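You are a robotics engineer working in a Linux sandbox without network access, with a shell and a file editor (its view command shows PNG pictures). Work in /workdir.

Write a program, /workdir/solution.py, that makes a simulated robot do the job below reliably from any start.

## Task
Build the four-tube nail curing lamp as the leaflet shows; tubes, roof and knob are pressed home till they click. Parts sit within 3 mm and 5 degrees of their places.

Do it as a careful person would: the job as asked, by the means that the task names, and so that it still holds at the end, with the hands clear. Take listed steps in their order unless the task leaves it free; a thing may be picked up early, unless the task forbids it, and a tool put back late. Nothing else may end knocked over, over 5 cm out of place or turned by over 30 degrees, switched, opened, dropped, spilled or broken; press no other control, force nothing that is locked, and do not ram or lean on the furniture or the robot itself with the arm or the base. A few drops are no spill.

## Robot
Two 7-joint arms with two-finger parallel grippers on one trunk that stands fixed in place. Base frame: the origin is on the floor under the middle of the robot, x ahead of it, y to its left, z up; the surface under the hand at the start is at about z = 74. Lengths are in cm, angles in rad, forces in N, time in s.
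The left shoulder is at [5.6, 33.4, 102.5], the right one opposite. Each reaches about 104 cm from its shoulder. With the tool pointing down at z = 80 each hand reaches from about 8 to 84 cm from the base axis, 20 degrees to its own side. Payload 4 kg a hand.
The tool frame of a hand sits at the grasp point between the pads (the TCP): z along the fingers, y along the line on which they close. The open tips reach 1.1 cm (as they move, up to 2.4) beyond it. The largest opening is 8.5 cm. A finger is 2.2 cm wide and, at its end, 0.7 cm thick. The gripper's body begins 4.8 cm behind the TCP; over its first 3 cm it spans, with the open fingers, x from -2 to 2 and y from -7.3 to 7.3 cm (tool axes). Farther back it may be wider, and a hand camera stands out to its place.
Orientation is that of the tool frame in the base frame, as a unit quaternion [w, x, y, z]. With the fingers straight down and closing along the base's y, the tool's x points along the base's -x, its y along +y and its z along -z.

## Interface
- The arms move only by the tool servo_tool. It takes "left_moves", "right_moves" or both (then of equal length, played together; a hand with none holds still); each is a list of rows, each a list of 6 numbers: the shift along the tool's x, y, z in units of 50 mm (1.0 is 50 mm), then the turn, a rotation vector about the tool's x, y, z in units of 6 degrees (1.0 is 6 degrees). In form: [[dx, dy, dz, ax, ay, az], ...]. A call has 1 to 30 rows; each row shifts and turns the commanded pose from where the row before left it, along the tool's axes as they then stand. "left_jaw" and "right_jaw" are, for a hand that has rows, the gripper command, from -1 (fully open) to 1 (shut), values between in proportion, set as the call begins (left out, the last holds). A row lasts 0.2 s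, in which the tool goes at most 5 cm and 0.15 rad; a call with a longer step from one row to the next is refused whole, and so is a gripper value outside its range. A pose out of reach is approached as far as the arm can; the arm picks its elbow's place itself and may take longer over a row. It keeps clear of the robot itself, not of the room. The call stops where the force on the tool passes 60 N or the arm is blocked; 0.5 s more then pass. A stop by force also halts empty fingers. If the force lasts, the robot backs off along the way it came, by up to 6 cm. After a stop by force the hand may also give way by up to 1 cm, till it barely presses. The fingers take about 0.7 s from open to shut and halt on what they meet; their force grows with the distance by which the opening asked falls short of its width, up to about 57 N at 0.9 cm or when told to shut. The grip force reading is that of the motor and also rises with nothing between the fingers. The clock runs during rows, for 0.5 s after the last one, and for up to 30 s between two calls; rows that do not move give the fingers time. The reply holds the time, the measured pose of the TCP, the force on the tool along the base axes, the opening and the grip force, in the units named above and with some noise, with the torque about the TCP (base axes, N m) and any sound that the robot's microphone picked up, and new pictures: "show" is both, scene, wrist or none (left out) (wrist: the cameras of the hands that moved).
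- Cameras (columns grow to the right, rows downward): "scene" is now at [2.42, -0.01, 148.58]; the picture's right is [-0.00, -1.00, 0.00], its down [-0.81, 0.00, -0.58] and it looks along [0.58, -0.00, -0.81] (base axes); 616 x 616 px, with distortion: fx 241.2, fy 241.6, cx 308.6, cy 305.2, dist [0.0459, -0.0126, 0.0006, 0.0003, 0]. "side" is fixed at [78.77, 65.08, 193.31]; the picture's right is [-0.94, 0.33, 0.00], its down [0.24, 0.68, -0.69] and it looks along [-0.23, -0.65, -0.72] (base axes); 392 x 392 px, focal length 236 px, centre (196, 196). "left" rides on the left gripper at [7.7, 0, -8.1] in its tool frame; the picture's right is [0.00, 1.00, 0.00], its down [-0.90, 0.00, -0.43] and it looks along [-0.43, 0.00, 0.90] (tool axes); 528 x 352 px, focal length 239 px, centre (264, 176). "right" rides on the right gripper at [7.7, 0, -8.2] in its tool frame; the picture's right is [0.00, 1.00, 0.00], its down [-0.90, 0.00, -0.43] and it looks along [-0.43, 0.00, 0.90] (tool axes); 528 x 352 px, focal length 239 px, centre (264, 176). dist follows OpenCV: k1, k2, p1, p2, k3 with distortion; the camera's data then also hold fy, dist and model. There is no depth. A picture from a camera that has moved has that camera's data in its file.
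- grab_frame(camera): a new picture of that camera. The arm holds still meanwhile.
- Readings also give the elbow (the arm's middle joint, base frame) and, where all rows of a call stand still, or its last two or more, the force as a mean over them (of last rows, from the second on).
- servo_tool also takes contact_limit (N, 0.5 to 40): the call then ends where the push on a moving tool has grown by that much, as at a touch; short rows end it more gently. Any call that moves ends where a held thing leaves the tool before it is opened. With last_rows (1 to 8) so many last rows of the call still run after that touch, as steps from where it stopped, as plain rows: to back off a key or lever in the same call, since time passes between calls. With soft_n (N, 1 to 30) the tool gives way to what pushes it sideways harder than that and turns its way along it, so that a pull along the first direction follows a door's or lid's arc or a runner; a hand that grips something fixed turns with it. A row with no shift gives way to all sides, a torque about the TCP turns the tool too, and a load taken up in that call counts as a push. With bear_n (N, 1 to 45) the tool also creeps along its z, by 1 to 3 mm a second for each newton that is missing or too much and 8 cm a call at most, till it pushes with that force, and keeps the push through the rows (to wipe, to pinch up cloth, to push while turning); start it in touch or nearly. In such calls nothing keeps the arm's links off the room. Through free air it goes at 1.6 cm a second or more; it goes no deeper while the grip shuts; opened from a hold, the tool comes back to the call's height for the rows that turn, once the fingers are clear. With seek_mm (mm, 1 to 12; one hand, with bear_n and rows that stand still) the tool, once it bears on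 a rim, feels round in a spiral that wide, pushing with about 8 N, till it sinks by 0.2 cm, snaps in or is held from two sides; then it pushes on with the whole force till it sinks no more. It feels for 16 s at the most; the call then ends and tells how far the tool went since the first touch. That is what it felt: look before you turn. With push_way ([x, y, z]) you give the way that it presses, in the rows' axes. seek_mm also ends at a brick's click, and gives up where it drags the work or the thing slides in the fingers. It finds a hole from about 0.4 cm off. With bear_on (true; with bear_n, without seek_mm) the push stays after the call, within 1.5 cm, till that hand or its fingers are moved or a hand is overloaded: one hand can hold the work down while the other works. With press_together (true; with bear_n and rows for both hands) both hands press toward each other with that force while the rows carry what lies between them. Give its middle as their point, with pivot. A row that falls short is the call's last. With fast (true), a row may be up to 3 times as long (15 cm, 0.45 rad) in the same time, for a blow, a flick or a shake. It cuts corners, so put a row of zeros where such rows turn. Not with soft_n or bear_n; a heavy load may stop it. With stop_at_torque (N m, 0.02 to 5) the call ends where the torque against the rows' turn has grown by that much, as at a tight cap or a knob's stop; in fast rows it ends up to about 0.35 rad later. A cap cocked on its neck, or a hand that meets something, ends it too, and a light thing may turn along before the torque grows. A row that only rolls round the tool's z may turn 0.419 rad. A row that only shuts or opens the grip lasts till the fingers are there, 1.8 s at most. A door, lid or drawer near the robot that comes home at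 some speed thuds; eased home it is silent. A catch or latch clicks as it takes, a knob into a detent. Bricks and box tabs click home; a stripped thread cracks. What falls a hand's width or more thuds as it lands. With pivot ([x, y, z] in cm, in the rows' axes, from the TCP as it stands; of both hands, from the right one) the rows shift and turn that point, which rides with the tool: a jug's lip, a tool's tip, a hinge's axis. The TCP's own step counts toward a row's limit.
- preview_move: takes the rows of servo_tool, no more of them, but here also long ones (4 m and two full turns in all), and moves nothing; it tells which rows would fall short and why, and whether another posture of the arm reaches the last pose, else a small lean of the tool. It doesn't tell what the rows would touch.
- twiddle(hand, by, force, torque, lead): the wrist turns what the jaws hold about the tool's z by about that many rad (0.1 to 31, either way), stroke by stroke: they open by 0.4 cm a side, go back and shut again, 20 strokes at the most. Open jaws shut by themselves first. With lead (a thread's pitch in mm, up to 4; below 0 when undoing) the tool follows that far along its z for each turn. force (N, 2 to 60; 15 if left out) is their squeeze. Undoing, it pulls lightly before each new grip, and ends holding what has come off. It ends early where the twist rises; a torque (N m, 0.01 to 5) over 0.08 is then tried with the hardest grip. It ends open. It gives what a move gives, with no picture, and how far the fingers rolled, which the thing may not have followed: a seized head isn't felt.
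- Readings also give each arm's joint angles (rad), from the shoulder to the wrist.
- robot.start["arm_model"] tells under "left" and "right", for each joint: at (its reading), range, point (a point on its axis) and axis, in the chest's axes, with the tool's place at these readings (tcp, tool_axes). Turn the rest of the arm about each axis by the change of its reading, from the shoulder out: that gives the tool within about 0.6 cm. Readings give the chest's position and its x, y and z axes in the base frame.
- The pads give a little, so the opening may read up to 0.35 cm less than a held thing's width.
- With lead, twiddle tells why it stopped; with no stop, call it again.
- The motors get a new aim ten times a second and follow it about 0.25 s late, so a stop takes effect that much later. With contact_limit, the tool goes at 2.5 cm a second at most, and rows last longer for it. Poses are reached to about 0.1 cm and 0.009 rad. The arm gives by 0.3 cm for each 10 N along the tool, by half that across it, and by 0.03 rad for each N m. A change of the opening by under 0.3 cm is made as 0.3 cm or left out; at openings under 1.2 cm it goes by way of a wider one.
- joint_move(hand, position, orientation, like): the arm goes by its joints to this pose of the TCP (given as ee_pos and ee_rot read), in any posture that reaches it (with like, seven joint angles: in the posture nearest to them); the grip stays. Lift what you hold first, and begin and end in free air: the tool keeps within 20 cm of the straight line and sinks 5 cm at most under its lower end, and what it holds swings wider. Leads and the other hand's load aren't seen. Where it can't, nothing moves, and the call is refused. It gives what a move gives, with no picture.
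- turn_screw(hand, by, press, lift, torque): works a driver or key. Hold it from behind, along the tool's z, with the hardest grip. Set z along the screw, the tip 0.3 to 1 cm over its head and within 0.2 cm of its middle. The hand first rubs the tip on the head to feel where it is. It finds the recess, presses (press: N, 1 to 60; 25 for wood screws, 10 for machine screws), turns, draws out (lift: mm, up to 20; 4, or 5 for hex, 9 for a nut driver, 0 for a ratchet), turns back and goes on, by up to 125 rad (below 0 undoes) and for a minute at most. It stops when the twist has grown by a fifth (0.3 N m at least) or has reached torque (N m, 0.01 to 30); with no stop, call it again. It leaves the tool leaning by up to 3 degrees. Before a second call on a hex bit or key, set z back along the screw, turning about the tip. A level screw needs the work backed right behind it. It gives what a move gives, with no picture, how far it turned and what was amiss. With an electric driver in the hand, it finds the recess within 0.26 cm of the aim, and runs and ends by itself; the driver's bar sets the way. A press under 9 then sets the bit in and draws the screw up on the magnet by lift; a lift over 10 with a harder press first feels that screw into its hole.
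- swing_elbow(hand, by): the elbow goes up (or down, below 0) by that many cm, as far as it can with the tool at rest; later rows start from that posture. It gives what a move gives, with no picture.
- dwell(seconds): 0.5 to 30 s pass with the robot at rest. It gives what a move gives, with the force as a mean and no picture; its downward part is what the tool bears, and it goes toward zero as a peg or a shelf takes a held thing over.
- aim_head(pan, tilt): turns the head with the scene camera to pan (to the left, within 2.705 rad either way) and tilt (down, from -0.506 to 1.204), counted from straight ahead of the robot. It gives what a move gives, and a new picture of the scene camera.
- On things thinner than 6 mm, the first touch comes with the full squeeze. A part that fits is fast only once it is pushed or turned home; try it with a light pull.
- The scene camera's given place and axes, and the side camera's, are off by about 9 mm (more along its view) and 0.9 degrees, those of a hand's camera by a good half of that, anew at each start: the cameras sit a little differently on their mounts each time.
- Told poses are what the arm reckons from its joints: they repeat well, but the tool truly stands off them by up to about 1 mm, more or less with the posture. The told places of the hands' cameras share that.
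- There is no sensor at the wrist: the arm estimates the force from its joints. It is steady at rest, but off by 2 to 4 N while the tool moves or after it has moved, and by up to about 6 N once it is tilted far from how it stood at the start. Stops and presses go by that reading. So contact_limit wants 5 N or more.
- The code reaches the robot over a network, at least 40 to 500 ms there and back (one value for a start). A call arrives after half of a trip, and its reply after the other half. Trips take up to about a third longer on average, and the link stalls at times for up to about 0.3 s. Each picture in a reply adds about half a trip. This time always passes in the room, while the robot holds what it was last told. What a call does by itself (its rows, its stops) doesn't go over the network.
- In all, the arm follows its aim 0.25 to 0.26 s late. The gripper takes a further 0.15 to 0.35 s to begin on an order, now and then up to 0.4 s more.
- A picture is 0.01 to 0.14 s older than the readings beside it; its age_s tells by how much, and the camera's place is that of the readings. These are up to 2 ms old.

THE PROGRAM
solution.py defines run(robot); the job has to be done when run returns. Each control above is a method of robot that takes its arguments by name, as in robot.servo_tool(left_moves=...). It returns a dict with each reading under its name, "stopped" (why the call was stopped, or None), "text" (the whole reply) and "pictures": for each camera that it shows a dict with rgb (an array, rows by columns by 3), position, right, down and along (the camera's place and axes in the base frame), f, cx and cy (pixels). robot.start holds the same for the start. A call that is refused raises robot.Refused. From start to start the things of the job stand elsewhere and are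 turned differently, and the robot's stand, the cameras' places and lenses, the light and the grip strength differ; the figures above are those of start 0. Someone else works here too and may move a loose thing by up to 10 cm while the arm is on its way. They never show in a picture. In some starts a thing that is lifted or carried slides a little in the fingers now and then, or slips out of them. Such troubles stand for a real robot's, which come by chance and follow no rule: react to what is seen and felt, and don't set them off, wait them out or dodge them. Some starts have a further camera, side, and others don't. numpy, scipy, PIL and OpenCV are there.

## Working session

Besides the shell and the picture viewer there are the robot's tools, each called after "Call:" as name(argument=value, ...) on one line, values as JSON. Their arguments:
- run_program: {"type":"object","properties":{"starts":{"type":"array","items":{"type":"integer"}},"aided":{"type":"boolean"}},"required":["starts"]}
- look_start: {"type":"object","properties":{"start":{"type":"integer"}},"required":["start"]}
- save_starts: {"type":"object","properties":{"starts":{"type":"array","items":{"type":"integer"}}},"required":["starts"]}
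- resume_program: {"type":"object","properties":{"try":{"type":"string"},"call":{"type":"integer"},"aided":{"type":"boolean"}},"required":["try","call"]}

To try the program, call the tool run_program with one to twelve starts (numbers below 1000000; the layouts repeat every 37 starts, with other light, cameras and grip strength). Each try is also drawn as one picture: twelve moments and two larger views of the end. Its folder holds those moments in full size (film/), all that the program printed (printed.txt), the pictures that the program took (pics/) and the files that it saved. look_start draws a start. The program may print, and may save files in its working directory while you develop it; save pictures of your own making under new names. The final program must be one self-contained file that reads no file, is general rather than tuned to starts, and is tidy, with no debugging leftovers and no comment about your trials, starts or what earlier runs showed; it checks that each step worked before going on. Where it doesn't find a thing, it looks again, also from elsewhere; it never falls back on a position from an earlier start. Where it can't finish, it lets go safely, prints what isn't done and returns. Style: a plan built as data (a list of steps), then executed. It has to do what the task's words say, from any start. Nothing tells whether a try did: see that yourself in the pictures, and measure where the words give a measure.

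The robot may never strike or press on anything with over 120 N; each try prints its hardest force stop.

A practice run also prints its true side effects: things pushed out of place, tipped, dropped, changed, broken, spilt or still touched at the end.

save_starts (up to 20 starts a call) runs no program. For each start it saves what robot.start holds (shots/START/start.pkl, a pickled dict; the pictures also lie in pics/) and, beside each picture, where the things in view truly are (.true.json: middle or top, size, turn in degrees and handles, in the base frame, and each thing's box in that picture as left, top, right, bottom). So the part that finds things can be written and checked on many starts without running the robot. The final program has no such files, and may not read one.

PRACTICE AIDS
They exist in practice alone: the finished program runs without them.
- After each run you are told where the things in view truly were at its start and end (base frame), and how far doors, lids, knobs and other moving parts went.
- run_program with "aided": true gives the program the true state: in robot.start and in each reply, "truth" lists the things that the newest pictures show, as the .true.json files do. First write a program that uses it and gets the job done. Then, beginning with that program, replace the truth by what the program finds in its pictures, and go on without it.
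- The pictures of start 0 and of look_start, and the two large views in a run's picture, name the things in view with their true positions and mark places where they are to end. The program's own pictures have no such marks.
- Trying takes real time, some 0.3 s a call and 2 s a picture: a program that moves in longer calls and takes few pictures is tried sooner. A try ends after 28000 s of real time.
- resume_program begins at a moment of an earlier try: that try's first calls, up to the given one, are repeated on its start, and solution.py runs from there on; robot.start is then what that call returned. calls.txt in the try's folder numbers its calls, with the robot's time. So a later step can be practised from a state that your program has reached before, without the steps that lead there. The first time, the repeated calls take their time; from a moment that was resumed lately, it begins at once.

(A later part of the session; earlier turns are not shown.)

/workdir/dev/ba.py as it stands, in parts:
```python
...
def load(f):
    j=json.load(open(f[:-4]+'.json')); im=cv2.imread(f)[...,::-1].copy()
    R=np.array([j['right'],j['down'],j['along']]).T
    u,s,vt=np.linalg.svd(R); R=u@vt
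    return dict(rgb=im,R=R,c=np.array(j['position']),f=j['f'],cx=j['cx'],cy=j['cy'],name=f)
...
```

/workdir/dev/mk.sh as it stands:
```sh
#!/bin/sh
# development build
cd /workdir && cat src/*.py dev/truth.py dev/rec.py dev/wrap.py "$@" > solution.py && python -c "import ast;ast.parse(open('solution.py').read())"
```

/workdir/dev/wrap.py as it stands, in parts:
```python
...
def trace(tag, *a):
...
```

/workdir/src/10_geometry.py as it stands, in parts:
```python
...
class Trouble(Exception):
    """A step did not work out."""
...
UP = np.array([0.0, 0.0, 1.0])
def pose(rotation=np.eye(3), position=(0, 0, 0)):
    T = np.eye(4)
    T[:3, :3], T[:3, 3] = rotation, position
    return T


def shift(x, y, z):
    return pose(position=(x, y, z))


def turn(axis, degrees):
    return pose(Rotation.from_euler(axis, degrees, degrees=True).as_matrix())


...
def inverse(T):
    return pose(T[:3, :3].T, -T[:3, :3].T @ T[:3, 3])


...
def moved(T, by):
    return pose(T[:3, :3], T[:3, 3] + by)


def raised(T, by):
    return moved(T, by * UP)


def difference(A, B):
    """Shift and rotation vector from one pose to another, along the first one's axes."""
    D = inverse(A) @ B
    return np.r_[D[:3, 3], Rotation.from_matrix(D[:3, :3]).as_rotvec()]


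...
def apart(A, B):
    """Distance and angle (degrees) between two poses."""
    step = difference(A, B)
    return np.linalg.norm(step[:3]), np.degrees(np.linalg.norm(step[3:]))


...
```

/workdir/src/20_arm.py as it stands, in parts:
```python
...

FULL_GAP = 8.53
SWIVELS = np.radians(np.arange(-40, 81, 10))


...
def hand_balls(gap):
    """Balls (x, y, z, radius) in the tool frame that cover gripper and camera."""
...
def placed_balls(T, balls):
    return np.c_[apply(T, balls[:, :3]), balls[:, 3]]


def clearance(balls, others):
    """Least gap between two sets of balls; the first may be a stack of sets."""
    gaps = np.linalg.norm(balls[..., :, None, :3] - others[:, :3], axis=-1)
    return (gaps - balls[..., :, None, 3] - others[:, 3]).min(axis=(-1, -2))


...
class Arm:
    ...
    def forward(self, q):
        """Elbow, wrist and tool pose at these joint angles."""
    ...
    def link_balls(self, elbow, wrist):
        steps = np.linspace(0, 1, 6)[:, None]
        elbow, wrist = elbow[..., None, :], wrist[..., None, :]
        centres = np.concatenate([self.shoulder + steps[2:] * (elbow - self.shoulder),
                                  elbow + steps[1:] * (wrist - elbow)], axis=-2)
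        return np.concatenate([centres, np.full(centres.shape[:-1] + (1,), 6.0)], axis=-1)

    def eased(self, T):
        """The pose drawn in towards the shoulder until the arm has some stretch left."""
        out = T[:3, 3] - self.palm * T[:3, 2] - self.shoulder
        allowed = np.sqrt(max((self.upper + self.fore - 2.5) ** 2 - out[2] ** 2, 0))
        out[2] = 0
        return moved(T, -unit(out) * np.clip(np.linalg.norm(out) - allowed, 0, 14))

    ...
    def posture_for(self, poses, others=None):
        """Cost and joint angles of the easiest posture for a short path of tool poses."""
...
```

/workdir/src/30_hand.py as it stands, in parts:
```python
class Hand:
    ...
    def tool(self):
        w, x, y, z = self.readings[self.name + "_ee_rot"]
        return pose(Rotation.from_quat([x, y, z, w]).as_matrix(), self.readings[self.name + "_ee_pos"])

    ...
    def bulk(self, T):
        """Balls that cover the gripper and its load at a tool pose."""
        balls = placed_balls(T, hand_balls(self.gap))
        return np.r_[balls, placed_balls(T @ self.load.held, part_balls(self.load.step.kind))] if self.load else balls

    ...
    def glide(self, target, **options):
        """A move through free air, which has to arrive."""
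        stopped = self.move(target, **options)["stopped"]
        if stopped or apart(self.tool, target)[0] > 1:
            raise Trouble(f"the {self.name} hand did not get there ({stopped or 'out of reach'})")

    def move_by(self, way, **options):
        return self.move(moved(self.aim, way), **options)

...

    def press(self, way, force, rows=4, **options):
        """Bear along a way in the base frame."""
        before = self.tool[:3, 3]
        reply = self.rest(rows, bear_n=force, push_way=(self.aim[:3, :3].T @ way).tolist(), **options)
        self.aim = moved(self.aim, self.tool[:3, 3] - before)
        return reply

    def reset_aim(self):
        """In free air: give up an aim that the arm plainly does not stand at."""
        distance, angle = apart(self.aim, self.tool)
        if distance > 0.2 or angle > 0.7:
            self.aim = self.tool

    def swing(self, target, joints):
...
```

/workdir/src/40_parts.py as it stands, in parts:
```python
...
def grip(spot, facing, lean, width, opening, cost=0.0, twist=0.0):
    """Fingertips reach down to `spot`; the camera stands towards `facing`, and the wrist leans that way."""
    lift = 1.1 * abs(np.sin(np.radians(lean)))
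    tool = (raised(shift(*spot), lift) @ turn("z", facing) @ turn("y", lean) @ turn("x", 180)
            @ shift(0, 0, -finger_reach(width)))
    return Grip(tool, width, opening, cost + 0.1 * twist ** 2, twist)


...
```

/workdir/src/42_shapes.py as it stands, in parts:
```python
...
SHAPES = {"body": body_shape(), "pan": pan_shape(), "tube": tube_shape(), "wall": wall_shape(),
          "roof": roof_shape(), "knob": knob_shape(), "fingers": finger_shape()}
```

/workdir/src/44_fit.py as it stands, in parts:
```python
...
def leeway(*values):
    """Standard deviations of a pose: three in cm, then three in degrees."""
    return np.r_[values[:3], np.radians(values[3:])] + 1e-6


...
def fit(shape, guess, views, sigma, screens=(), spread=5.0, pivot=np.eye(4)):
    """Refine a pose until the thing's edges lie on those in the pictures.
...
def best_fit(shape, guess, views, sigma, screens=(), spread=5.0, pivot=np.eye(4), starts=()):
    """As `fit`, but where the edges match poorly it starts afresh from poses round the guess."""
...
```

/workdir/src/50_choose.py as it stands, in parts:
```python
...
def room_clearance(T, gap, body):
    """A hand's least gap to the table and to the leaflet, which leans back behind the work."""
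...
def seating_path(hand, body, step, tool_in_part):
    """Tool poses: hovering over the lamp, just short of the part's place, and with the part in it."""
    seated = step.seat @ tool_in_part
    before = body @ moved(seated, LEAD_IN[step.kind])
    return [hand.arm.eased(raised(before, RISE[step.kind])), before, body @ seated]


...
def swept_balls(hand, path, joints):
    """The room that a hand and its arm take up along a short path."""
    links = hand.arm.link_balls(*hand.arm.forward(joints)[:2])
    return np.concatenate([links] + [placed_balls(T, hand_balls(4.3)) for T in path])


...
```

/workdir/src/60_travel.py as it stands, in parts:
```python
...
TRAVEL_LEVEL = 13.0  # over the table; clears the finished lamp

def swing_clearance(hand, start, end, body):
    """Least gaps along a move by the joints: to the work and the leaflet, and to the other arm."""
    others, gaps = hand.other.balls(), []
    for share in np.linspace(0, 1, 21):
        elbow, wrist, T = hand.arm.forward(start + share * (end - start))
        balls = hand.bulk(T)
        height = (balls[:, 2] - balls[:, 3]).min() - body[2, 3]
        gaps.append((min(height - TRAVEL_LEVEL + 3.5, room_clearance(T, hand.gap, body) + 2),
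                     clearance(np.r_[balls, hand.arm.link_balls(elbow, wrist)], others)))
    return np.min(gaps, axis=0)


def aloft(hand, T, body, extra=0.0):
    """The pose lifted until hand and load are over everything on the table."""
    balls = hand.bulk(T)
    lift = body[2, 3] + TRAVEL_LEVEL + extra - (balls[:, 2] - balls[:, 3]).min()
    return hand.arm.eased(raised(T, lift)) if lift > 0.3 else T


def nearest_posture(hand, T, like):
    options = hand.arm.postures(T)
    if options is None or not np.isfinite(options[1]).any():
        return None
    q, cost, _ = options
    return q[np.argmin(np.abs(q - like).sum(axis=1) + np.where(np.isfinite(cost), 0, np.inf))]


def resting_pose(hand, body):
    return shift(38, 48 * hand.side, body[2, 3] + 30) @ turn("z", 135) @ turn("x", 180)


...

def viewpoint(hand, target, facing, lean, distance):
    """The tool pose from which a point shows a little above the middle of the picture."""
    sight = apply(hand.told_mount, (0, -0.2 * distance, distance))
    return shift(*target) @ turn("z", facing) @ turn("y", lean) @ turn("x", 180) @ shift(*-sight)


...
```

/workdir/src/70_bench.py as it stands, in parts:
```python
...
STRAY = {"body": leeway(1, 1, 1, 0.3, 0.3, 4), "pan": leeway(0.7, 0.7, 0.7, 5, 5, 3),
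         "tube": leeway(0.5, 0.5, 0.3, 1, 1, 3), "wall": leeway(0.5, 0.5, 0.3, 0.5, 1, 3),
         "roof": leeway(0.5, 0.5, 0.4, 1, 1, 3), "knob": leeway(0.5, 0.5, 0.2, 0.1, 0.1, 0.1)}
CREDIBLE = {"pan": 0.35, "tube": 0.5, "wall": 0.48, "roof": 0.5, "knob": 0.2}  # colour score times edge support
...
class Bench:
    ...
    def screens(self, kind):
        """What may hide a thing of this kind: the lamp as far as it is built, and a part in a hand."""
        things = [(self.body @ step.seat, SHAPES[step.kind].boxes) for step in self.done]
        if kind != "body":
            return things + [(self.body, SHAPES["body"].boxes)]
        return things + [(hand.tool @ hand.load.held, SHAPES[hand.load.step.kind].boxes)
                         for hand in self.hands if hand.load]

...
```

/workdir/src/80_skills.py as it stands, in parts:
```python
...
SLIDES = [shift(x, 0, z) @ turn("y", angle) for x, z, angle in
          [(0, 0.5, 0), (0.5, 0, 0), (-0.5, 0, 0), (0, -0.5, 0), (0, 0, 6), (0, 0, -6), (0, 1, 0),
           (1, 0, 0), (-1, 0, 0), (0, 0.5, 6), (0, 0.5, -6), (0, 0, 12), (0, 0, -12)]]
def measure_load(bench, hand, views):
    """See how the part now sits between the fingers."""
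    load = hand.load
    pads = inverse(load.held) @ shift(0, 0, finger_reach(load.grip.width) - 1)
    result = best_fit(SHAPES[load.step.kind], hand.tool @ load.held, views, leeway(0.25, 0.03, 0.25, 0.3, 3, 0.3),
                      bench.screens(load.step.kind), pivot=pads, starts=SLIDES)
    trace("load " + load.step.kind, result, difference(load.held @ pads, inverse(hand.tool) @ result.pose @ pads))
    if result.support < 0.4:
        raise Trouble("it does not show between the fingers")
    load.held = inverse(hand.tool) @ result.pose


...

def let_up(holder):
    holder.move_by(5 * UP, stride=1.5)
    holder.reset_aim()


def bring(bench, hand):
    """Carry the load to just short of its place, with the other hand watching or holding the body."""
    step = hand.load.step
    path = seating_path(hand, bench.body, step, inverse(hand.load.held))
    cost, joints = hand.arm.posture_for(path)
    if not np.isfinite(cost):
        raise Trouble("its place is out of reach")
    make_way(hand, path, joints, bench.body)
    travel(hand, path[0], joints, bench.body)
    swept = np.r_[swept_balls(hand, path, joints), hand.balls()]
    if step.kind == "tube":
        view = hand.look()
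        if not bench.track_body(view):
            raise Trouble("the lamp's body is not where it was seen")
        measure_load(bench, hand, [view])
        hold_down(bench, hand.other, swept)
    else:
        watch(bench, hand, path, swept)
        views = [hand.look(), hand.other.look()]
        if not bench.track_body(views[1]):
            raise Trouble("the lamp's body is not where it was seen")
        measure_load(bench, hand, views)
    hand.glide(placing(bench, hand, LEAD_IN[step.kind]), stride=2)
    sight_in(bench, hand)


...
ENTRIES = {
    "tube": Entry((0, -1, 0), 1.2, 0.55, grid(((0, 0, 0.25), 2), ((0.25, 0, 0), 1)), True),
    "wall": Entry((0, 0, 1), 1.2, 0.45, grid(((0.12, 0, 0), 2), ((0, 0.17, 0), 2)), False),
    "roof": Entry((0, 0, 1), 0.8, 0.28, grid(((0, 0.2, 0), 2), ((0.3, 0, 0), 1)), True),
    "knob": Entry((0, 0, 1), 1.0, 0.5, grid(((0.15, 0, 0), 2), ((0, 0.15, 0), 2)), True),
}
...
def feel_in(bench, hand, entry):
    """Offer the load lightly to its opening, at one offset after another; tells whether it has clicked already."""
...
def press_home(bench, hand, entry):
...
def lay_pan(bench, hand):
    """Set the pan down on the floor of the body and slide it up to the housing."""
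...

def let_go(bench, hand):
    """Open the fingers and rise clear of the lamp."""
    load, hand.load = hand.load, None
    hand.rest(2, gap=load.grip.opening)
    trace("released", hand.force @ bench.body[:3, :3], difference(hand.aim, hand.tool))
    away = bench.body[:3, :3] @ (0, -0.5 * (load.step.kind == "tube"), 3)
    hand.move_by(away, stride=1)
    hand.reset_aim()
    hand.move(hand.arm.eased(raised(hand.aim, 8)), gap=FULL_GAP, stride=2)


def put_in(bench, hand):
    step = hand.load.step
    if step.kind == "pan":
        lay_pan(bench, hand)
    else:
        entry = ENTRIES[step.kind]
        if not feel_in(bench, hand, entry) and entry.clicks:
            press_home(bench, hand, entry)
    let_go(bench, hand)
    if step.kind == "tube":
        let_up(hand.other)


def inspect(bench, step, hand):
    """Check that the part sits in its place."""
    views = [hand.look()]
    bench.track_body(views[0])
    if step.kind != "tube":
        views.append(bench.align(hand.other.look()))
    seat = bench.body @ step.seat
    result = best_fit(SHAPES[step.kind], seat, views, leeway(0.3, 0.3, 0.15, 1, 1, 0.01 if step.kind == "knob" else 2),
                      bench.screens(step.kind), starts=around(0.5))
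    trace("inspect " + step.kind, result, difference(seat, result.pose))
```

```bash
cd /workdir && cat runs/018_start2/out.txt; tail -22 runs/018_start2/calls.txt | cut -c1-220
```

```text
 28  72.3 ===== mirror pan 
 32  82.5 recognise pan sup 0.85 n155 ERR [ 0.09  0.06 -0.09] -0.6
 34  85.0 recognise pan sup 0.78 n113 ERR [ 0.06  0.04  0.02] -0.5
 34  85.0 part pan [ 43.85 -28.97  75.47] h-85.6 t0.3 ERR [ 0.07  0.05 -0.03] -0.6
 46 121.8 track body sup 0.95 n272 ERR [-0.07  0.07 -0.02] 0.1
 46 121.8 load pan sup 0.86 n239 [-0.00  0.01 -0.11][ 0.54  0.30  0.06] ERR [-0.01  0.07  0.02] 0.1
 48 124.4 track body sup 0.99 n22 ERR [ 0.03  0.02 -0.02] -0.2
 49 125.3 align sup 0.94 n278 ERR [-0.06  0.06 -0.02] -0.0
 49 125.3 load pan sup 0.87 n234 [-0.02  0.00  0.06][-0.27 -0.18  0.05] ERR [ 0.07  0.06  0.04] -0.0
 51 128.7 pan down [-0.05 -0.59 -0.00] [ 0.40 -1.00  4.00] 
 53 131.2 pan in [ 0.05  0.00  0.07] [-0.20 -0.60 -0.80] 
 54 132.6 released [ 0.00 -0.50 -0.30] [-0.02  0.01 -0.03][-0.05 -0.05 -0.16] 
 57 136.3 track body sup 0.85 n283 ERR [-0.02  0.01 -0.03] -0.1
 58 137.2 align sup 0.94 n350 ERR [-0.07  0.06 -0.03] 0.0
 58 137.2 inspect pan sup 0.84 n363 [-0.16  0.01 -0.04][-0.17 -0.22  0.07] ERR [-0.08  0.01 -0.07] -0.0
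 58 137.2 ===== lower left tube 
 64 154.9 recognise tube sup 0.87 n88 ERR [-0.05 -0.08  0.14] 0.2
 66 157.7 recognise tube sup 0.90 n90 ERR [-0.03 -0.13  0.19] 0.1
 66 157.7 part tube [ 48.60  42.03  75.99] h-89.9 t0.6 ERR [-0.03 -0.10  0.19] 0.1
 74 170.0 track body sup 0.81 n243 ERR [-0.01  0.03 -0.05] 0.2
 74 170.0 load tube sup 0.84 n88 [ 0.08  0.00 -0.00][-0.03 -0.26 -0.09] ERR [-0.01 -0.20  0.11] -0.0
 80 192.9 hold [-10.70  -7.30  34.20] [-0.04 -0.05 -0.13][ 0.41  0.08 -0.16] 
 82 196.0 track body sup 0.76 n89 ERR [-0.01  0.06 -0.04] 0.1
 82 196.0 load tube sup 0.74 n87 [ 0.04  0.00 -0.01][ 0.05  0.77  0.12] ERR [-0.01 -0.26  0.20] -0.2
 85 201.2 poke [ 0.00  0.00  0.00] [-0.01 -0.46  0.10] [-0.61 -4.80  2.90] stopped in row 6 (left hand): the force on the tool changed by as much as was asked; the commanded pose now lies on the row's line, as far along as the tool got None 
 86 203.2 press 18 [-0.02 -0.28  0.27] [ -2.64 -18.29  10.40] None snap 
 87 204.5 released [ 0.39 -3.70  2.30] [-0.57 -0.01  0.33][ 0.26  0.18 -0.01] 
 91 210.5 track body sup 0.83 n270 ERR [-0.02  0.05 -0.03] 0.0
 91 210.5 inspect tube sup 0.86 n80 [ 0.02 -0.04 -0.01][ 0.04  0.05  0.51] ERR [ 0.00  0.06 -0.04] 0.5
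 91 210.5 ===== lower right tube 
Traceback (most recent call last):
  File "solution.py", line 1552, in run
    try: _job(robot)
         ~~~~^^^^^^^
  File "solution.py", line 1485, in run
    hand = take(bench, step)
  File "solution.py", line 1249, in take
    make_way(hand, path, choice.joints, bench.body)
    ~~~~~~~~^^^^^^^^^^^^^^^^^^^^^^^^^^^^^^^^^^^^^^^
  File "solution.py", line 1058, in make_way
    park(hand.other, body)
    ~~~~^^^^^^^^^^^^^^^^^^
  File "solution.py", line 1051, in park
    travel(hand, target, hand.arm.posture_for([target])[1], body)
    ~~~~~~^^^^^^^^^^^^^^^^^^^^^^^^^^^^^^^^^^^^^^^^^^^^^^^^^^^^^^^
  File "solution.py", line 1042, in travel
    hand.glide(first)
    ~~~~~~~~~~^^^^^^^
  File "solution.py", line 281, in glide
    raise Trouble(f"the {self.name} hand did not get there ({stopped or 'out of reach'})")
<run_path>.Trouble: the right hand did not get there (stopped in row 2 (right hand): the arm was blocked (hand on the other arm); the commanded pose is now the measured one)
71 164.8 s servo_tool
72 168.3 s joint_move
73 169.2 s servo_tool
74 170.0 s servo_tool
75 172.6 s servo_tool
76 187.4 s joint_move
77 188.2 s servo_tool
78 189.3 s servo_tool
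79 191.1 s servo_tool
80 192.9 s servo_tool
81 195.1 s servo_tool
82 196.0 s servo_tool
83 197.7 s servo_tool
84 199.3 s servo_tool
85 201.2 s servo_tool
86 203.2 s servo_tool
87 204.5 s servo_tool
88 206.1 s servo_tool
89 207.5 s servo_tool
90 208.9 s servo_tool
91 210.5 s servo_tool
92 214.6 s servo_tool
```

View /workdir/runs/018_start2/film.png

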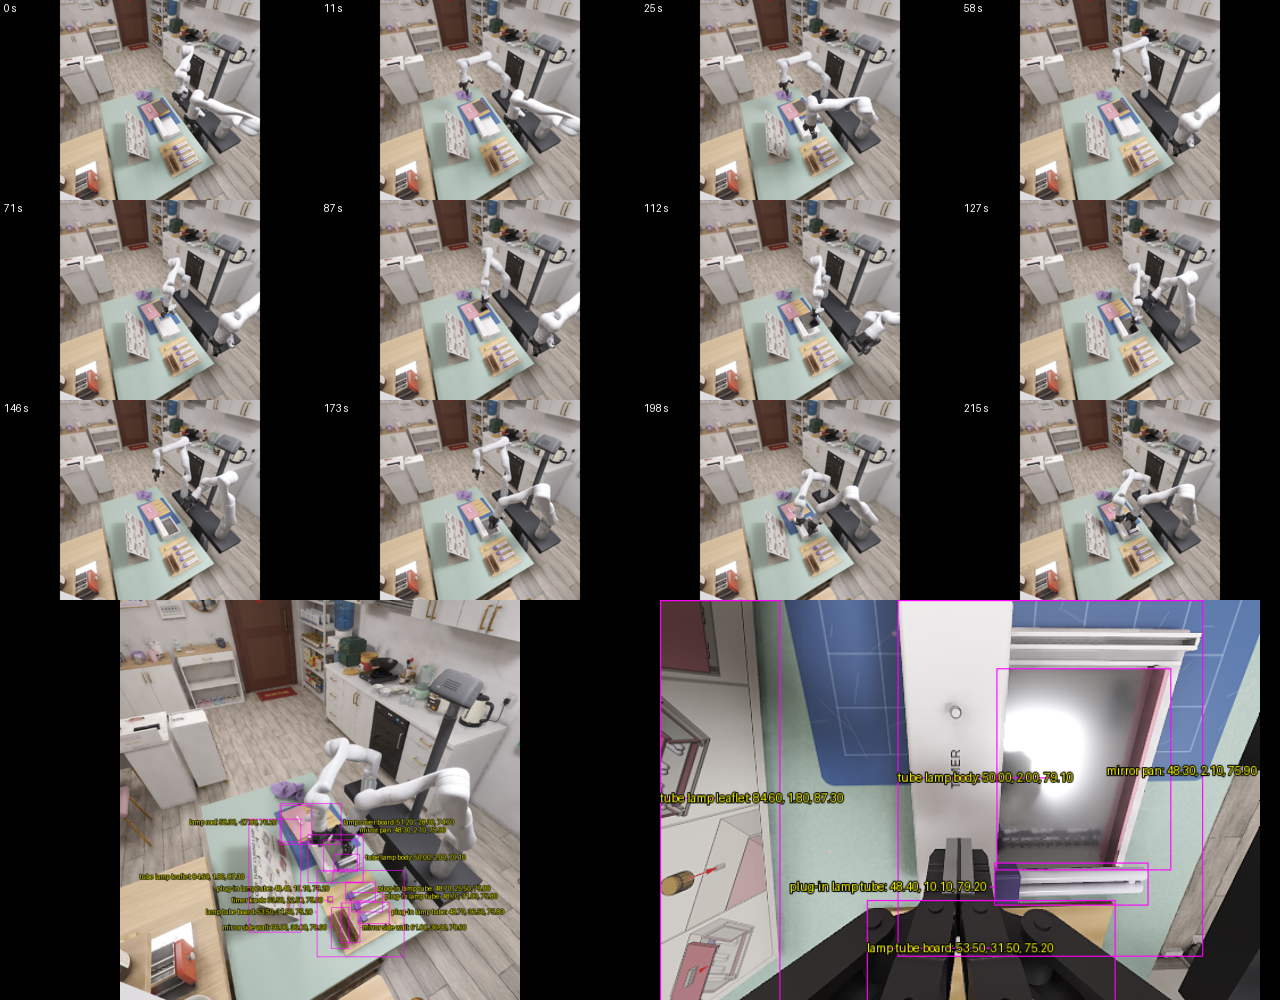

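```bash
cd /workdir && python - <<'EOF'
def sub(p,a,b):
    s=open(p).read(); assert a in s,(p,a); open(p,'w').write(s.replace(a,b,1))
def cut(p,a,b,new):
    s=open(p).read(); i=s.index(a); j=s.index(b,i) if b else len(s); open(p,'w').write(s[:i]+new+s[j:])
p='src/60_travel.py'
cut(p,'def swing_clearance','def aloft','''def swing_clearance(hand, start, end, body):
    """Gaps along a move by the joints: to the work and the leaflet, and to the other arm."""
    others, gaps = hand.other.balls(), []
    for share in np.linspace(0, 1, 3 + int(10 * np.abs(end - start).max())):
        elbow, wrist, T = hand.arm.forward(start + share * (end - start))
        balls = hand.bulk(T)
        height = (balls[:, 2] - balls[:, 3]).min() - body[2, 3]
        gaps.append((min(height - TRAVEL_LEVEL + 3.5, room_clearance(T, hand.gap, body) + 2),
                     clearance(np.r_[balls, hand.arm.link_balls(elbow, wrist)], others)))
    return np.array(gaps)


''')
cut(p,'def resting_pose','def viewpoint','''def resting_place(hand, body):
    return np.array([38, 46 * hand.side, body[2, 3] + 30])


def best_route(hand, target, joints, body):
    """The roomiest way to a pose: the pose to rise to first, the stops, and the least gap to the other arm."""
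    routes, aside = [], (-4, 14 * hand.side, 0)
    for way, extra in itertools.product(range(4), (0, 3, 6, 10)):
        first, last = (aloft(hand, T, body, extra) for T in (hand.aim, target))
        rest = pose(last[:3, :3], resting_place(hand, body))
        detour = [[], [moved(last, aside)], [moved(first, aside)], [moved(first, aside), rest, moved(last, aside)]][way]
        stops = [(T, nearest_posture(hand, T, joints if np.allclose(T[:3, :3], last[:3, :3]) else hand.joints))
                 for T in detour + [last]]
        chain = [hand.joints, nearest_posture(hand, first, hand.joints), *(q for _, q in stops), joints]
        if any(q is None for q in chain):
            continue
        gaps = [swing_clearance(hand, a, b, body) for a, b in zip(chain, chain[1:])]
        gaps[0][:, 0] = gaps[-1][:, 0] = np.inf  # straight up from the work, and straight down to it
        gaps = np.concatenate(gaps)
        tightness = np.sum(np.maximum((2, 4) - gaps, 0) ** 3)
        routes.append((tightness + 0.5 * way + 0.05 * extra, first, stops, gaps[:, 1].min()))
        if tightness == 0:
            break
    if not routes:
        raise Trouble(f"the {hand.name} hand finds no way there")
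    return min(routes, key=lambda route: route[0])[1:]


def travel(hand, target, joints, body):
    """Bring a hand to a pose in the given posture, over the work and round the other arm."""
    hand.reset_aim()
    distance, angle = apart(hand.aim, target)
    if distance > 8 or angle > 30 or np.abs(joints - hand.joints).max() > 0.45:
        first, stops, room = best_route(hand, target, joints, body)
        trace("route", hand.name, len(stops), round(room, 1), round(np.abs(joints - hand.joints).max(), 1))
        if apart(hand.aim, first)[0] > 0.3:
            hand.glide(first)
        for stop in stops:
            hand.swing(*stop)
    if apart(hand.aim, target)[0] > 0.01:
        hand.glide(target)


def park(hand, body):
    """Take a hand out to its own side, turning it as little as may be."""
    if np.linalg.norm(hand.tool[:3, 3] - resting_place(hand, body)) > 5:
        poses = [shift(*resting_place(hand, body)) @ turn("z", facing) @ turn("x", 180) for facing in range(0, 360, 30)]
        options = [(T, *hand.arm.posture_for([T])) for T in poses]
        target, _, joints = min((option for option in options if np.isfinite(option[1])),
                                key=lambda option: option[1] + np.abs(option[2] - hand.joints).max())
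        travel(hand, target, joints, body)


def make_way(hand, path, joints, body):
    """Park the other hand if it is near this one's way to a path, or near the path itself."""
    if (clearance(swept_balls(hand, path, joints), hand.other.balls()) < 6
            or best_route(hand, path[0], joints, body)[2] < 5):
        park(hand.other, body)


''')
p='src/30_hand.py'
cut(p,'    def press(','    def reset_aim','''    def press(self, way, force, rows=4, **options):
        """Bear along a way in the base frame. The aim then lies beyond the tool by as much as the arm gives."""
        reply = self.rest(rows, bear_n=force, push_way=(self.aim[:3, :3].T @ way).tolist(), **options)
        self.aim = moved(self.aim, way * (way @ (self.tool[:3, 3] - self.aim[:3, 3]) + GIVE * force))
        return reply

    def ease(self, way):
        """Stop pushing along a way."""
        self.move_by(way * (way @ (self.tool[:3, 3] - self.aim[:3, 3])), stride=0.5)

''')
sub('src/20_arm.py','FULL_GAP = 8.53\n','FULL_GAP = 8.53\nGIVE = 0.03  # cm by which an arm yields to each newton\n')
p='src/70_bench.py'
sub(p,'"tube": leeway(0.5, 0.5, 0.3, 1, 1, 3), "wall": leeway(0.5, 0.5, 0.3, 0.5, 1, 3)','"tube": leeway(0.5, 0.5, 0.02, 0.5, 0.5, 3), "wall": leeway(0.5, 0.5, 0.02, 0.5, 0.3, 3)')
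sub(p,'leeway(0.5, 0.5, 0.2, 0.1, 0.1, 0.1)','leeway(0.5, 0.5, 0.02, 0.1, 0.1, 0.1)')
p='src/80_skills.py'
cut(p,'    result = best_fit(SHAPES[load.step.kind]','    trace("load','''    shape, guess, screens = SHAPES[load.step.kind], hand.tool @ load.held, bench.screens(load.step.kind)
    result = fit(shape, guess, views, leeway(0.02, 0.02, 0.02, 0.2, 0.3, 0.2), screens, 2.5, pads)
    slid = best_fit(shape, guess, views, leeway(0.3, 0.02, 0.3, 0.2, 4, 0.2), screens, pivot=pads, starts=SLIDES)
    trace("  firm " + load.step.kind, result)
    trace("  slid " + load.step.kind, slid, difference(load.held @ pads, inverse(hand.tool) @ slid.pose @ pads))
    if len(views) > 1 or slid.support > result.support + 0.06:
        result = slid
''')
cut(p,'    trace("load','    if result.support < 0.4','')
cut(p,'def let_up','def bring','''def let_up(bench, holder):
    holder.move_by(6 * UP, stride=1.5)
    park(holder, bench.body)


''')
cut(p,'def let_go','def inspect','''def let_go(bench, hand):
    """Open the fingers and go back the way the part came."""
    step, opening = hand.load.step, hand.load.grip.opening
    hover, before, _ = seating_path(hand, bench.body, step, inverse(hand.load.held))
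    hand.load = None
    hand.rest(2, gap=opening)
    trace("released", hand.force @ bench.body[:3, :3], difference(hand.aim, hand.tool))
    hand.move_by(bench.body[:3, :3] @ (0, -0.5 * (step.kind == "tube"), 3), stride=1)
    hand.reset_aim()
    hand.glide(hover if hover[2, 3] > hand.aim[2, 3] + 3 else hand.arm.eased(raised(hand.aim, 4)), stride=2)


def put_in(bench, hand):
    step = hand.load.step
    if step.kind == "pan":
        lay_pan(bench, hand)
    else:
        entry = ENTRIES[step.kind]
        if not feel_in(bench, hand, entry) and entry.clicks:
            press_home(bench, hand, entry)
        hand.ease(-bench.body[:3, :3] @ entry.out)
    let_go(bench, hand)
    if step.kind == "tube":
        let_up(bench, hand.other)


''')
sub(p,'''    """Check that the part sits in its place."""
''','''    """Check that the part sits in its place."""
    if clearance(placed_balls(hand.tool, hand_balls(FULL_GAP)), hand.other.balls()) > 2:
        hand.rest(1, gap=FULL_GAP)
''')
EOF
dev/mk.sh
```

```text
(no output)
```

Call:
run_program(starts=[2,4,7,14], aided=true)

```text
start 2: the program ran to its end; ended at 281 s after 140 calls; force stops 0; side effects: ul body is still touched; ul tube1 is still touched; picture: runs/019_start2/film.png
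truly, at the start (base frame, cm): tube lamp body middle [50.0, 2.0, 79.1], turned -90.0 degrees; mirror pan middle [43.8, -28.9, 76.3], turned -85.0 degrees; mirror side wall middle [61.0, 36.0, 78.6], turned -90.0 degrees; mirror side wall middle [66.0, 36.0, 78.6], turned -90.0 degrees; plug-in lamp tube middle [48.7, 42.0, 75.8], turned -90.0 degrees; plug-in lamp tube middle [48.7, 36.5, 75.8], turned -90.0 degrees; plug-in lamp tube middle [48.7, 31.0, 75.8], turned -90.0 degrees; plug-in lamp tube middle [48.7, 25.5, 75.8], turned -90.0 degrees; lamp roof middle [58.3, -27.8, 76.2], turned -85.0 degrees; timer knob middle [63.5, 22.5, 75.6], turned -90.0 degrees; lamp tube board middle [53.5, 31.5, 75.2], turned -90.0 degrees; lamp cover board middle [51.2, -28.3, 74.7], turned -85.0 degrees
truly, at the end (base frame, cm): tube lamp body middle [50.1, 2.0, 79.1], turned -90.0 degrees; mirror pan middle [48.4, 2.0, 75.9], turned -90.0 degrees; mirror side wall middle [61.0, 36.0, 78.6], turned -90.0 degrees; mirror side wall middle [66.0, 36.0, 78.6], turned -90.0 degrees; plug-in lamp tube middle [48.5, 10.1, 79.2], turned -90.0 degrees; plug-in lamp tube middle [47.3, -6.4, 79.9], turned -89.0 degrees; plug-in lamp tube middle [48.7, 31.0, 75.8], turned -90.0 degrees; plug-in lamp tube middle [48.7, 25.5, 75.8], turned -90.0 degrees; lamp roof middle [58.3, -27.8, 76.2], turned -85.0 degrees; timer knob middle [63.5, 22.5, 75.6], turned -90.0 degrees; lamp cover board middle [51.2, -28.3, 74.7], turned -85.0 degrees; tube lamp leaflet middle [84.6, 1.8, 87.3], turned -102.0 degrees; lamp tube board middle [53.5, 31.5, 75.2], turned -90.0 degrees
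EXC ~~~~^^^^^^^^^^^^^
  File "solution.py", line 1477, in put_in
    if not feel_in(bench, hand, entry) and entry.clicks:
           ~~~~~~~^^^^^^^^^^^^^^^^^^^^
  File "solution.py", line 1434, in feel_in
    raise Trouble("it does not find its opening")
<run_path>.Trouble: it does not find its opening

start 4: the program ran to its end; ended at 221 s after 109 calls; force stops 0; side effects: ul tube3 is still touched; picture: runs/019_start4/film.png
truly, at the start (base frame, cm): tube lamp body middle [55.0, -13.0, 79.1], turned -90.0 degrees; mirror pan middle [43.8, -41.6, 76.1], turned -172.0 degrees; mirror side wall middle [66.0, 21.0, 78.6], turned -90.0 degrees; mirror side wall middle [71.0, 21.0, 78.6], turned -90.0 degrees; plug-in lamp tube middle [53.7, 27.0, 75.8], turned -90.0 degrees; plug-in lamp tube middle [53.7, 21.5, 75.8], turned -90.0 degrees; plug-in lamp tube middle [53.7, 16.0, 75.8], turned -90.0 degrees; plug-in lamp tube middle [53.7, 10.5, 75.8], turned -90.0 degrees; lamp roof middle [63.9, -42.9, 76.2], turned -85.0 degrees; timer knob middle [68.5, 7.5, 75.6], turned -90.0 degrees; lamp tube board middle [58.5, 16.5, 75.2], turned -90.0 degrees; lamp cover board middle [56.7, -43.5, 74.7], turned -85.0 degrees
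truly, at the end (base frame, cm): tube lamp body middle [56.8, -11.8, 79.1], turned -99.0 degrees; mirror pan middle [55.0, -11.6, 75.9], turned -99.0 degrees; mirror side wall middle [66.0, 21.0, 78.6], turned -90.0 degrees; mirror side wall middle [71.0, 21.0, 78.6], turned -90.0 degrees; plug-in lamp tube middle [56.5, -3.5, 79.2], turned -99.0 degrees; plug-in lamp tube middle [53.7, 21.5, 75.8], turned -90.0 degrees; plug-in lamp tube middle [53.7, 16.0, 75.8], turned -90.0 degrees; plug-in lamp tube middle [51.2, -21.0, 86.9], turned -90.0 degrees; lamp roof middle [63.9, -42.9, 76.2], turned -85.0 degrees; timer knob middle [68.5, 7.5, 75.6], turned -90.0 degrees; lamp cover board middle [56.7, -43.5, 74.7], turned -85.0 degrees; tube lamp leaflet middle [87.3, -11.1, 87.3], turned -94.0 degrees; lamp tube board middle [58.5, 16.5, 75.2], turned -90.0 degrees
EXC in run
    try: _job(robot)
         ~~~~^^^^^^^
  File "solution.py", line 1507, in run
    bring(bench, hand)
    ~~~~~^^^^^^^^^^^^^
  File "solution.py", line 1367, in bring
    raise Trouble("the lamp's body is not where it was seen")
<run_path>.Trouble: the lamp's body is not where it was seen

start 7: the program ran to its end; ended at 77 s after 30 calls; force stops 0; side effects: ul pan is still touched; picture: runs/019_start7/film.png
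truly, at the start (base frame, cm): tube lamp body middle [50.8, -12.1, 79.1], turned 89.0 degrees; mirror pan middle [39.5, -44.5, 76.2], turned -98.0 degrees; mirror side wall middle [61.0, 21.0, 78.6], turned -90.0 degrees; mirror side wall middle [66.0, 21.0, 78.6], turned -90.0 degrees; plug-in lamp tube middle [48.7, 27.0, 75.8], turned -90.0 degrees; plug-in lamp tube middle [48.7, 21.5, 75.8], turned -90.0 degrees; plug-in lamp tube middle [48.7, 16.0, 75.8], turned -90.0 degrees; plug-in lamp tube middle [48.7, 10.5, 75.8], turned -90.0 degrees; lamp roof middle [60.1, -42.6, 76.2], turned -92.0 degrees; timer knob middle [63.5, 7.5, 75.6], turned -90.0 degrees; lamp cover board middle [52.9, -42.3, 74.7], turned -92.0 degrees; lamp tube board middle [53.5, 16.5, 75.2], turned -90.0 degrees; tube lamp leaflet middle [80.7, -16.3, 87.3], turned -87.0 degrees
truly, at the end (base frame, cm): tube lamp body middle [50.8, -12.1, 79.1], turned 89.0 degrees; mirror pan middle [39.5, -44.5, 92.2], turned -98.0 degrees; mirror side wall middle [61.0, 21.0, 78.6], turned -90.0 degrees; mirror side wall middle [66.0, 21.0, 78.6], turned -90.0 degrees; plug-in lamp tube middle [48.7, 27.0, 75.8], turned -90.0 degrees; plug-in lamp tube middle [48.7, 21.5, 75.8], turned -90.0 degrees; plug-in lamp tube middle [48.7, 16.0, 75.8], turned -90.0 degrees; plug-in lamp tube middle [48.7, 10.5, 75.8], turned -90.0 degrees; lamp roof middle [60.1, -42.6, 76.2], turned -92.0 degrees; timer knob middle [63.5, 7.5, 75.6], turned -90.0 degrees; lamp cover board middle [52.9, -42.3, 74.7], turned -92.0 degrees; purple towel middle [53.4, -71.7, 76.2], its own corners [[53.4, -64.2, 74.3], [41.9, -73.8, 74.9], [63.4, -78.3, 74.3], [50.9, -64.5, 79.7]], 29% lying open; lamp tube board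 middle [53.5, 16.5, 75.2], turned -90.0 degrees
EXC 6, in call
    try: reply = f(**kw)
                 ~^^^^^^
           ~~~~~~~~~~~~^^
Refused: it found no way there; nothing moved

start 14: the program ran to its end; ended at 135 s after 60 calls; force stops 0; side effects: ul tube0 is still touched; picture: runs/019_start14/film.png
truly, at the start (base frame, cm): tube lamp body middle [49.4, -7.6, 79.1], turned -174.0 degrees; mirror pan middle [47.3, -36.5, 76.3], turned 76.0 degrees; mirror side wall middle [65.6, 26.0, 78.6], turned -88.0 degrees; mirror side wall middle [70.6, 26.2, 78.6], turned -88.0 degrees; plug-in lamp tube middle [53.1, 31.5, 75.8], turned -88.0 degrees; plug-in lamp tube middle [53.3, 26.0, 75.8], turned -88.0 degrees; plug-in lamp tube middle [53.5, 20.5, 75.8], turned -88.0 degrees; plug-in lamp tube middle [53.8, 15.1, 75.8], turned -88.0 degrees; lamp roof middle [66.1, -34.9, 76.2], turned -89.0 degrees; timer knob middle [68.6, 12.6, 75.6], turned -88.0 degrees; lamp cover board middle [58.9, -35.0, 74.7], turned -89.0 degrees; lamp tube board middle [58.3, 21.2, 75.2], turned -88.0 degrees; tube lamp leaflet middle [89.3, -4.3, 87.3], turned -103.0 degrees
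truly, at the end (base frame, cm): tube lamp body middle [49.4, -7.6, 79.1], turned -174.0 degrees; mirror pan middle [49.1, -5.9, 75.9], turned -174.0 degrees; mirror side wall middle [65.6, 26.0, 78.6], turned -88.0 degrees; mirror side wall middle [70.6, 26.2, 78.6], turned -88.0 degrees; plug-in lamp tube middle [53.1, 31.6, 91.1], turned -88.0 degrees; plug-in lamp tube middle [53.3, 26.0, 75.8], turned -88.0 degrees; plug-in lamp tube middle [53.5, 20.5, 75.8], turned -88.0 degrees; plug-in lamp tube middle [53.8, 15.1, 75.8], turned -88.0 degrees; lamp roof middle [66.1, -34.9, 76.2], turned -89.0 degrees; timer knob middle [68.6, 12.6, 75.6], turned -88.0 degrees; lamp tube board middle [58.3, 21.2, 75.2], turned -88.0 degrees; lamp cover board middle [58.9, -35.0, 74.7], turned -89.0 degrees; purple towel middle [58.4, -66.7, 76.2], its own corners [[58.4, -59.2, 74.3], [46.9, -68.8, 74.9], [68.4, -73.3, 74.3], [55.9, -59.5, 79.7]], 29% lying open
EXC 6, in call
    try: reply = f(**kw)
                 ~^^^^^^
           ~~~~~~~~~~~~^^
Refused: it found no way there; nothing moved
```

```bash
cd /workdir && sed -n '/lower right tube/,$p' runs/019_start2/out.txt | grep -v '^  File\|^    ' | cut -c1-170; echo; sed -n '/lower left tube/,$p' runs/019_start4/out.txt | grep -v '^  File\|^    '| cut -c1-170; for s in 7 14; do echo; grep -v '^  File\|^    ' runs/019_start$s/out.txt | tail -8; done
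python - <<'EOF'
import pickle,numpy as np
for s in (7,14):
    L=pickle.load(open(f'/workdir/runs/019_start{s}/log.pkl','rb'))
    n,k,r=L[-1]; print(n,{a:np.round(b,2) if a!='hand' else b for a,b in k.items()},r); h=k['hand']; print(L[-2][2][h+'_joint angles'],L[-2][2][h+'_ee_pos'],L[-2][2]['left_ee_pos'],L[-2][2]['right_ee_pos'])
print(L[0][2]['arm_model']['left']['range'])
EOF
```

```text
 83 186.2 ===== lower right tube 
 83 186.2 route left 1 43.0 0.9 
 87 194.8 recognise tube sup 0.79 n85 ERR [ 0.01  0.07 -0.03] 0.0
 89 197.8 recognise tube sup 0.78 n90 ERR [-0.02  0.11 -0.02] -0.1
 89 197.8 part tube [ 48.76  36.52  75.79] h-90.1 t0.2 ERR [-0.02  0.06 -0.01] -0.1
 93 204.4 route left 1 28.5 1.3 
 97 211.4 track body sup 0.86 n98 ERR [-0.06  0.04 -0.03] -0.2
 97 211.4   firm tube sup 0.57 n89 ERR [ 0.04  0.00  0.36] 0.4
 97 211.4   slid tube sup 0.88 n87 [ 0.16  0.00 -0.08][-0.01 -2.88 -0.02] ERR [ 0.02 -0.14  0.14] 0.2
 98 213.0 route right 1 4.3 1.9 
102 225.1 hold [-4.40 -6.30 34.20] [ 0.41  0.07 -0.15][ 0.32  1.59 -0.22] 
104 227.5 track body sup 0.69 n90 ERR [ 0.18  0.02  0.11] 1.0
104 227.5   firm tube sup 0.78 n87 ERR [-0.06 -0.16  0.13] -0.0
104 227.5   slid tube sup 0.78 n87 [ 0.05  0.00 -0.03][-0.01 -0.04 -0.02] ERR [-0.06 -0.22  0.14] -0.0
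106 230.9 poke [ 0.00  0.00  0.00] [ 0.04 -1.41  0.18] [-1.37 -9.68  7.00] None None 
109 234.9 poke [ 0.00  0.00 -0.25] [ 0.10 -1.50 -0.15] [-0.42 -6.99  2.80] None None 
113 242.0 poke [ 0.00  0.00  0.25] [-0.04 -0.65  0.31] [-0.06 -3.60  1.00] stopped in row 6 (left hand): the force on the tool changed by as much as was asked; the comman
117 248.2 poke [-0.25  0.00  0.00] [-0.17 -0.64  0.19] [ 3.05 -3.05  3.50] stopped in row 5 (left hand): the force on the tool changed by as much as was asked; the comman
120 252.3 poke [ 0.25  0.00  0.00] [ 0.31 -1.01  0.28] [-3.66 -8.84  8.50] None None 
123 256.4 poke [-0.25 -0.00 -0.25] [-0.01 -1.29  0.20] [ -0.40 -10.99   9.70] None None 
126 262.0 poke [ 0.25  0.00 -0.25] [ 0.33 -1.48 -0.05] [ -3.38 -10.24   5.80] None None 
130 267.7 poke [-0.25  0.00  0.25] [-0.26 -1.00  0.25] [ 0.06 -2.30 -0.60] stopped in row 5 (left hand): the force on the tool changed by as much as was asked; the comman
133 271.6 poke [ 0.25  0.00  0.25] [ 0.38 -0.98  0.36] [-1.25 -8.18 -1.40] None None 
136 275.7 poke [ 0.00  0.00 -0.50] [ 0.14 -1.20  0.15] [ -1.74 -13.47   8.80] None None 
139 280.0 poke [ 0.00  0.00  0.50] [ 0.12 -1.43  0.88] [ -3.14 -13.55   4.50] None None 
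Traceback (most recent call last):
<run_path>.Trouble: it does not find its opening

 48 101.5 ===== lower left tube 
 48 101.5 route right 1 4.0 1.5 
 50 110.1 route left 1 13.7 1.4 
 54 116.9 recognise tube sup 0.81 n85 ERR [-0.00  0.10 -0.06] -0.3
 56 119.8 recognise tube sup 0.77 n88 ERR [-0.02  0.10 -0.05] -0.3
 56 119.8 part tube [ 53.80  27.00  75.75] h-90.1 t0.0 ERR [-0.00  0.10 -0.05] -0.1
 60 126.6 route left 1 28.0 0.9 
 64 132.3 track body sup 0.79 n151 ERR [ 0.01 -0.02 -0.03] 0.0
 64 132.3   firm tube sup 0.74 n90 ERR [ 0.00 -0.02 -0.02] -0.0
 64 132.3   slid tube sup 0.79 n88 [ 0.10 -0.01 -0.12][-0.00  0.32 -0.03] ERR [-0.00 -0.15  0.08] -0.1
 65 135.1 route right 1 6.6 1.5 
 69 144.4 hold [-2.20 -2.80 33.90] [ 0.45 -0.02 -0.22][ 0.54  1.62 -0.05] 
 71 147.6 track body sup 0.53 n90 ERR [-0.27 -0.14  0.07] -0.8
 71 147.6   firm tube sup 0.61 n90 ERR [ 0.00  0.05 -0.04] -0.1
 71 147.6   slid tube sup 0.80 n90 [-0.14  0.00 -0.09][ 0.01  0.26  0.05] ERR [ 0.01  0.15  0.08] -0.1
 74 152.4 poke [ 0.00  0.00  0.00] [-0.02 -0.72  0.01] [-1.40 -3.90 -0.50] stopped in row 4 (left hand): the force on the tool changed by as much as was asked; the comman
 77 156.8 poke [ 0.00  0.00 -0.25] [ 0.02 -0.75 -0.24] [-1.30 -4.10  1.90] None None 
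 81 162.2 poke [ 0.00  0.00  0.25] [-0.03  0.02  0.29] [-2.10 -5.00  3.90] None None 
 82 164.2 press 18 [-0.02  0.20  0.48] [ -7.70 -18.00  10.10] None None 
 83 166.2 press 26 [-0.01  0.30  0.61] [ -9.90 -25.60  12.60] None None 
 84 168.3 press 35 [-0.27  1.57  0.25] [ -6.80 -18.40   7.10] None None 
 85 170.3 press 45 [-0.76  3.27  0.17] [-15.90 -28.40   9.00] None snap 
 87 173.0 released [-4.00 -5.10 -0.30] [ 0.19  0.25  0.27][-0.42  0.51  0.87] 
 90 177.3 route right 1 6.9 1.5 
 94 185.4 track body sup 0.30 n298 ERR [ 1.45 -1.43  0.02] 9.5
 94 185.4 inspect tube sup 0.33 n92 [-0.59  0.09  0.03][ 0.11  0.01 -0.10] ERR [ 1.28 -2.82 -0.00] 8.9
 94 185.4 ===== lower right tube 
 94 185.4 route left 1 30.9 1.9 
 95 192.4 route right 1 20.4 3.4 
 99 206.8 recognise tube sup 0.94 n85 ERR [ 0.02  0.06 -0.01] 0.1
101 209.2 recognise tube sup 0.86 n87 ERR [ 0.01  0.05  0.00] 0.1
101 209.2 part tube [ 53.76  10.48  75.81] h-89.9 t0.1 ERR [ 0.02  0.06  0.01] 0.1
105 215.3 route right 1 20.3 0.8 
109 220.6 track body sup 0.26 n162 ERR [ 1.36 -1.64 -0.02] 8.7
Traceback (most recent call last):
<run_path>.Trouble: the lamp's body is not where it was seen

 18  49.5 ===== mirror pan 
 18  49.5 route right 1 40.2 2.9 
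 22  65.9 recognise pan sup 0.77 n177 ERR [ 0.00  0.14  0.06] 0.3
 24  69.2 recognise pan sup 0.80 n176 ERR [-0.07  0.15  0.13] 0.2
 24  69.2 part pan [ 39.65 -44.46  75.53] h-97.7 t10.5 ERR [-0.06  0.14  0.13] 0.3
 28  75.8 route right 1 38.5 2.4 
Traceback (most recent call last):
Refused: it found no way there; nothing moved

 47 101.7 route right 1 2.7 1.8 
 48 111.0 route left 1 51.6 3.5 
 52 124.3 recognise tube sup 0.84 n85 ERR [-0.03  0.03 -0.05] 0.6
 54 127.2 recognise tube sup 0.82 n88 ERR [-0.03  0.04 -0.05] 0.2
 54 127.2 part tube [ 53.13  31.53  75.76] h-87.6 t0.0 ERR [-0.03  0.03 -0.04] 0.4
 58 133.6 route left 1 34.5 4.5 
Traceback (most recent call last):
Refused: it found no way there; nothing moved
joint_move {'hand': 'right', 'position': array([ 59.63, -11.58,  93.12]), 'orientation': array([ 0.09,  0.71,  0.7 , -0.09]), 'like': array([ 0.31,  0.86, -0.44,  1.01,  0.54,  1.52,  0.83])} {'refused': 'it found no way there; nothing moved'}
[-1.834, 0.532, -1.492, 2.192, 0.311, 0.815, -1.504] [32.67, -44.13, 93.27] [38.01, 45.99, 103.94] [32.67, -44.13, 93.27]
joint_move {'hand': 'left', 'position': array([57.52, -7.08, 92.79]), 'orientation': array([ 0.13,  0.65,  0.74, -0.12]), 'like': array([ 0.3 ,  0.8 , -0.47,  1.18,  0.08,  0.99, -2.33])} {'refused': 'it found no way there; nothing moved'}
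[-0.613, 0.599, -0.979, 1.82, 0.867, 0.773, 2.328] [57.4, 31.75, 92.79] [57.4, 31.75, 92.79] [37.98, -46.03, 103.95]
[[-3.05433, 3.05433], [-2.19911, 2.19911], [-3.05433, 3.05433], [0.03491, 2.53073], [-3.05433, 3.05433], [-2.04204, 2.04204], [-3.05433, 3.05433]]
```

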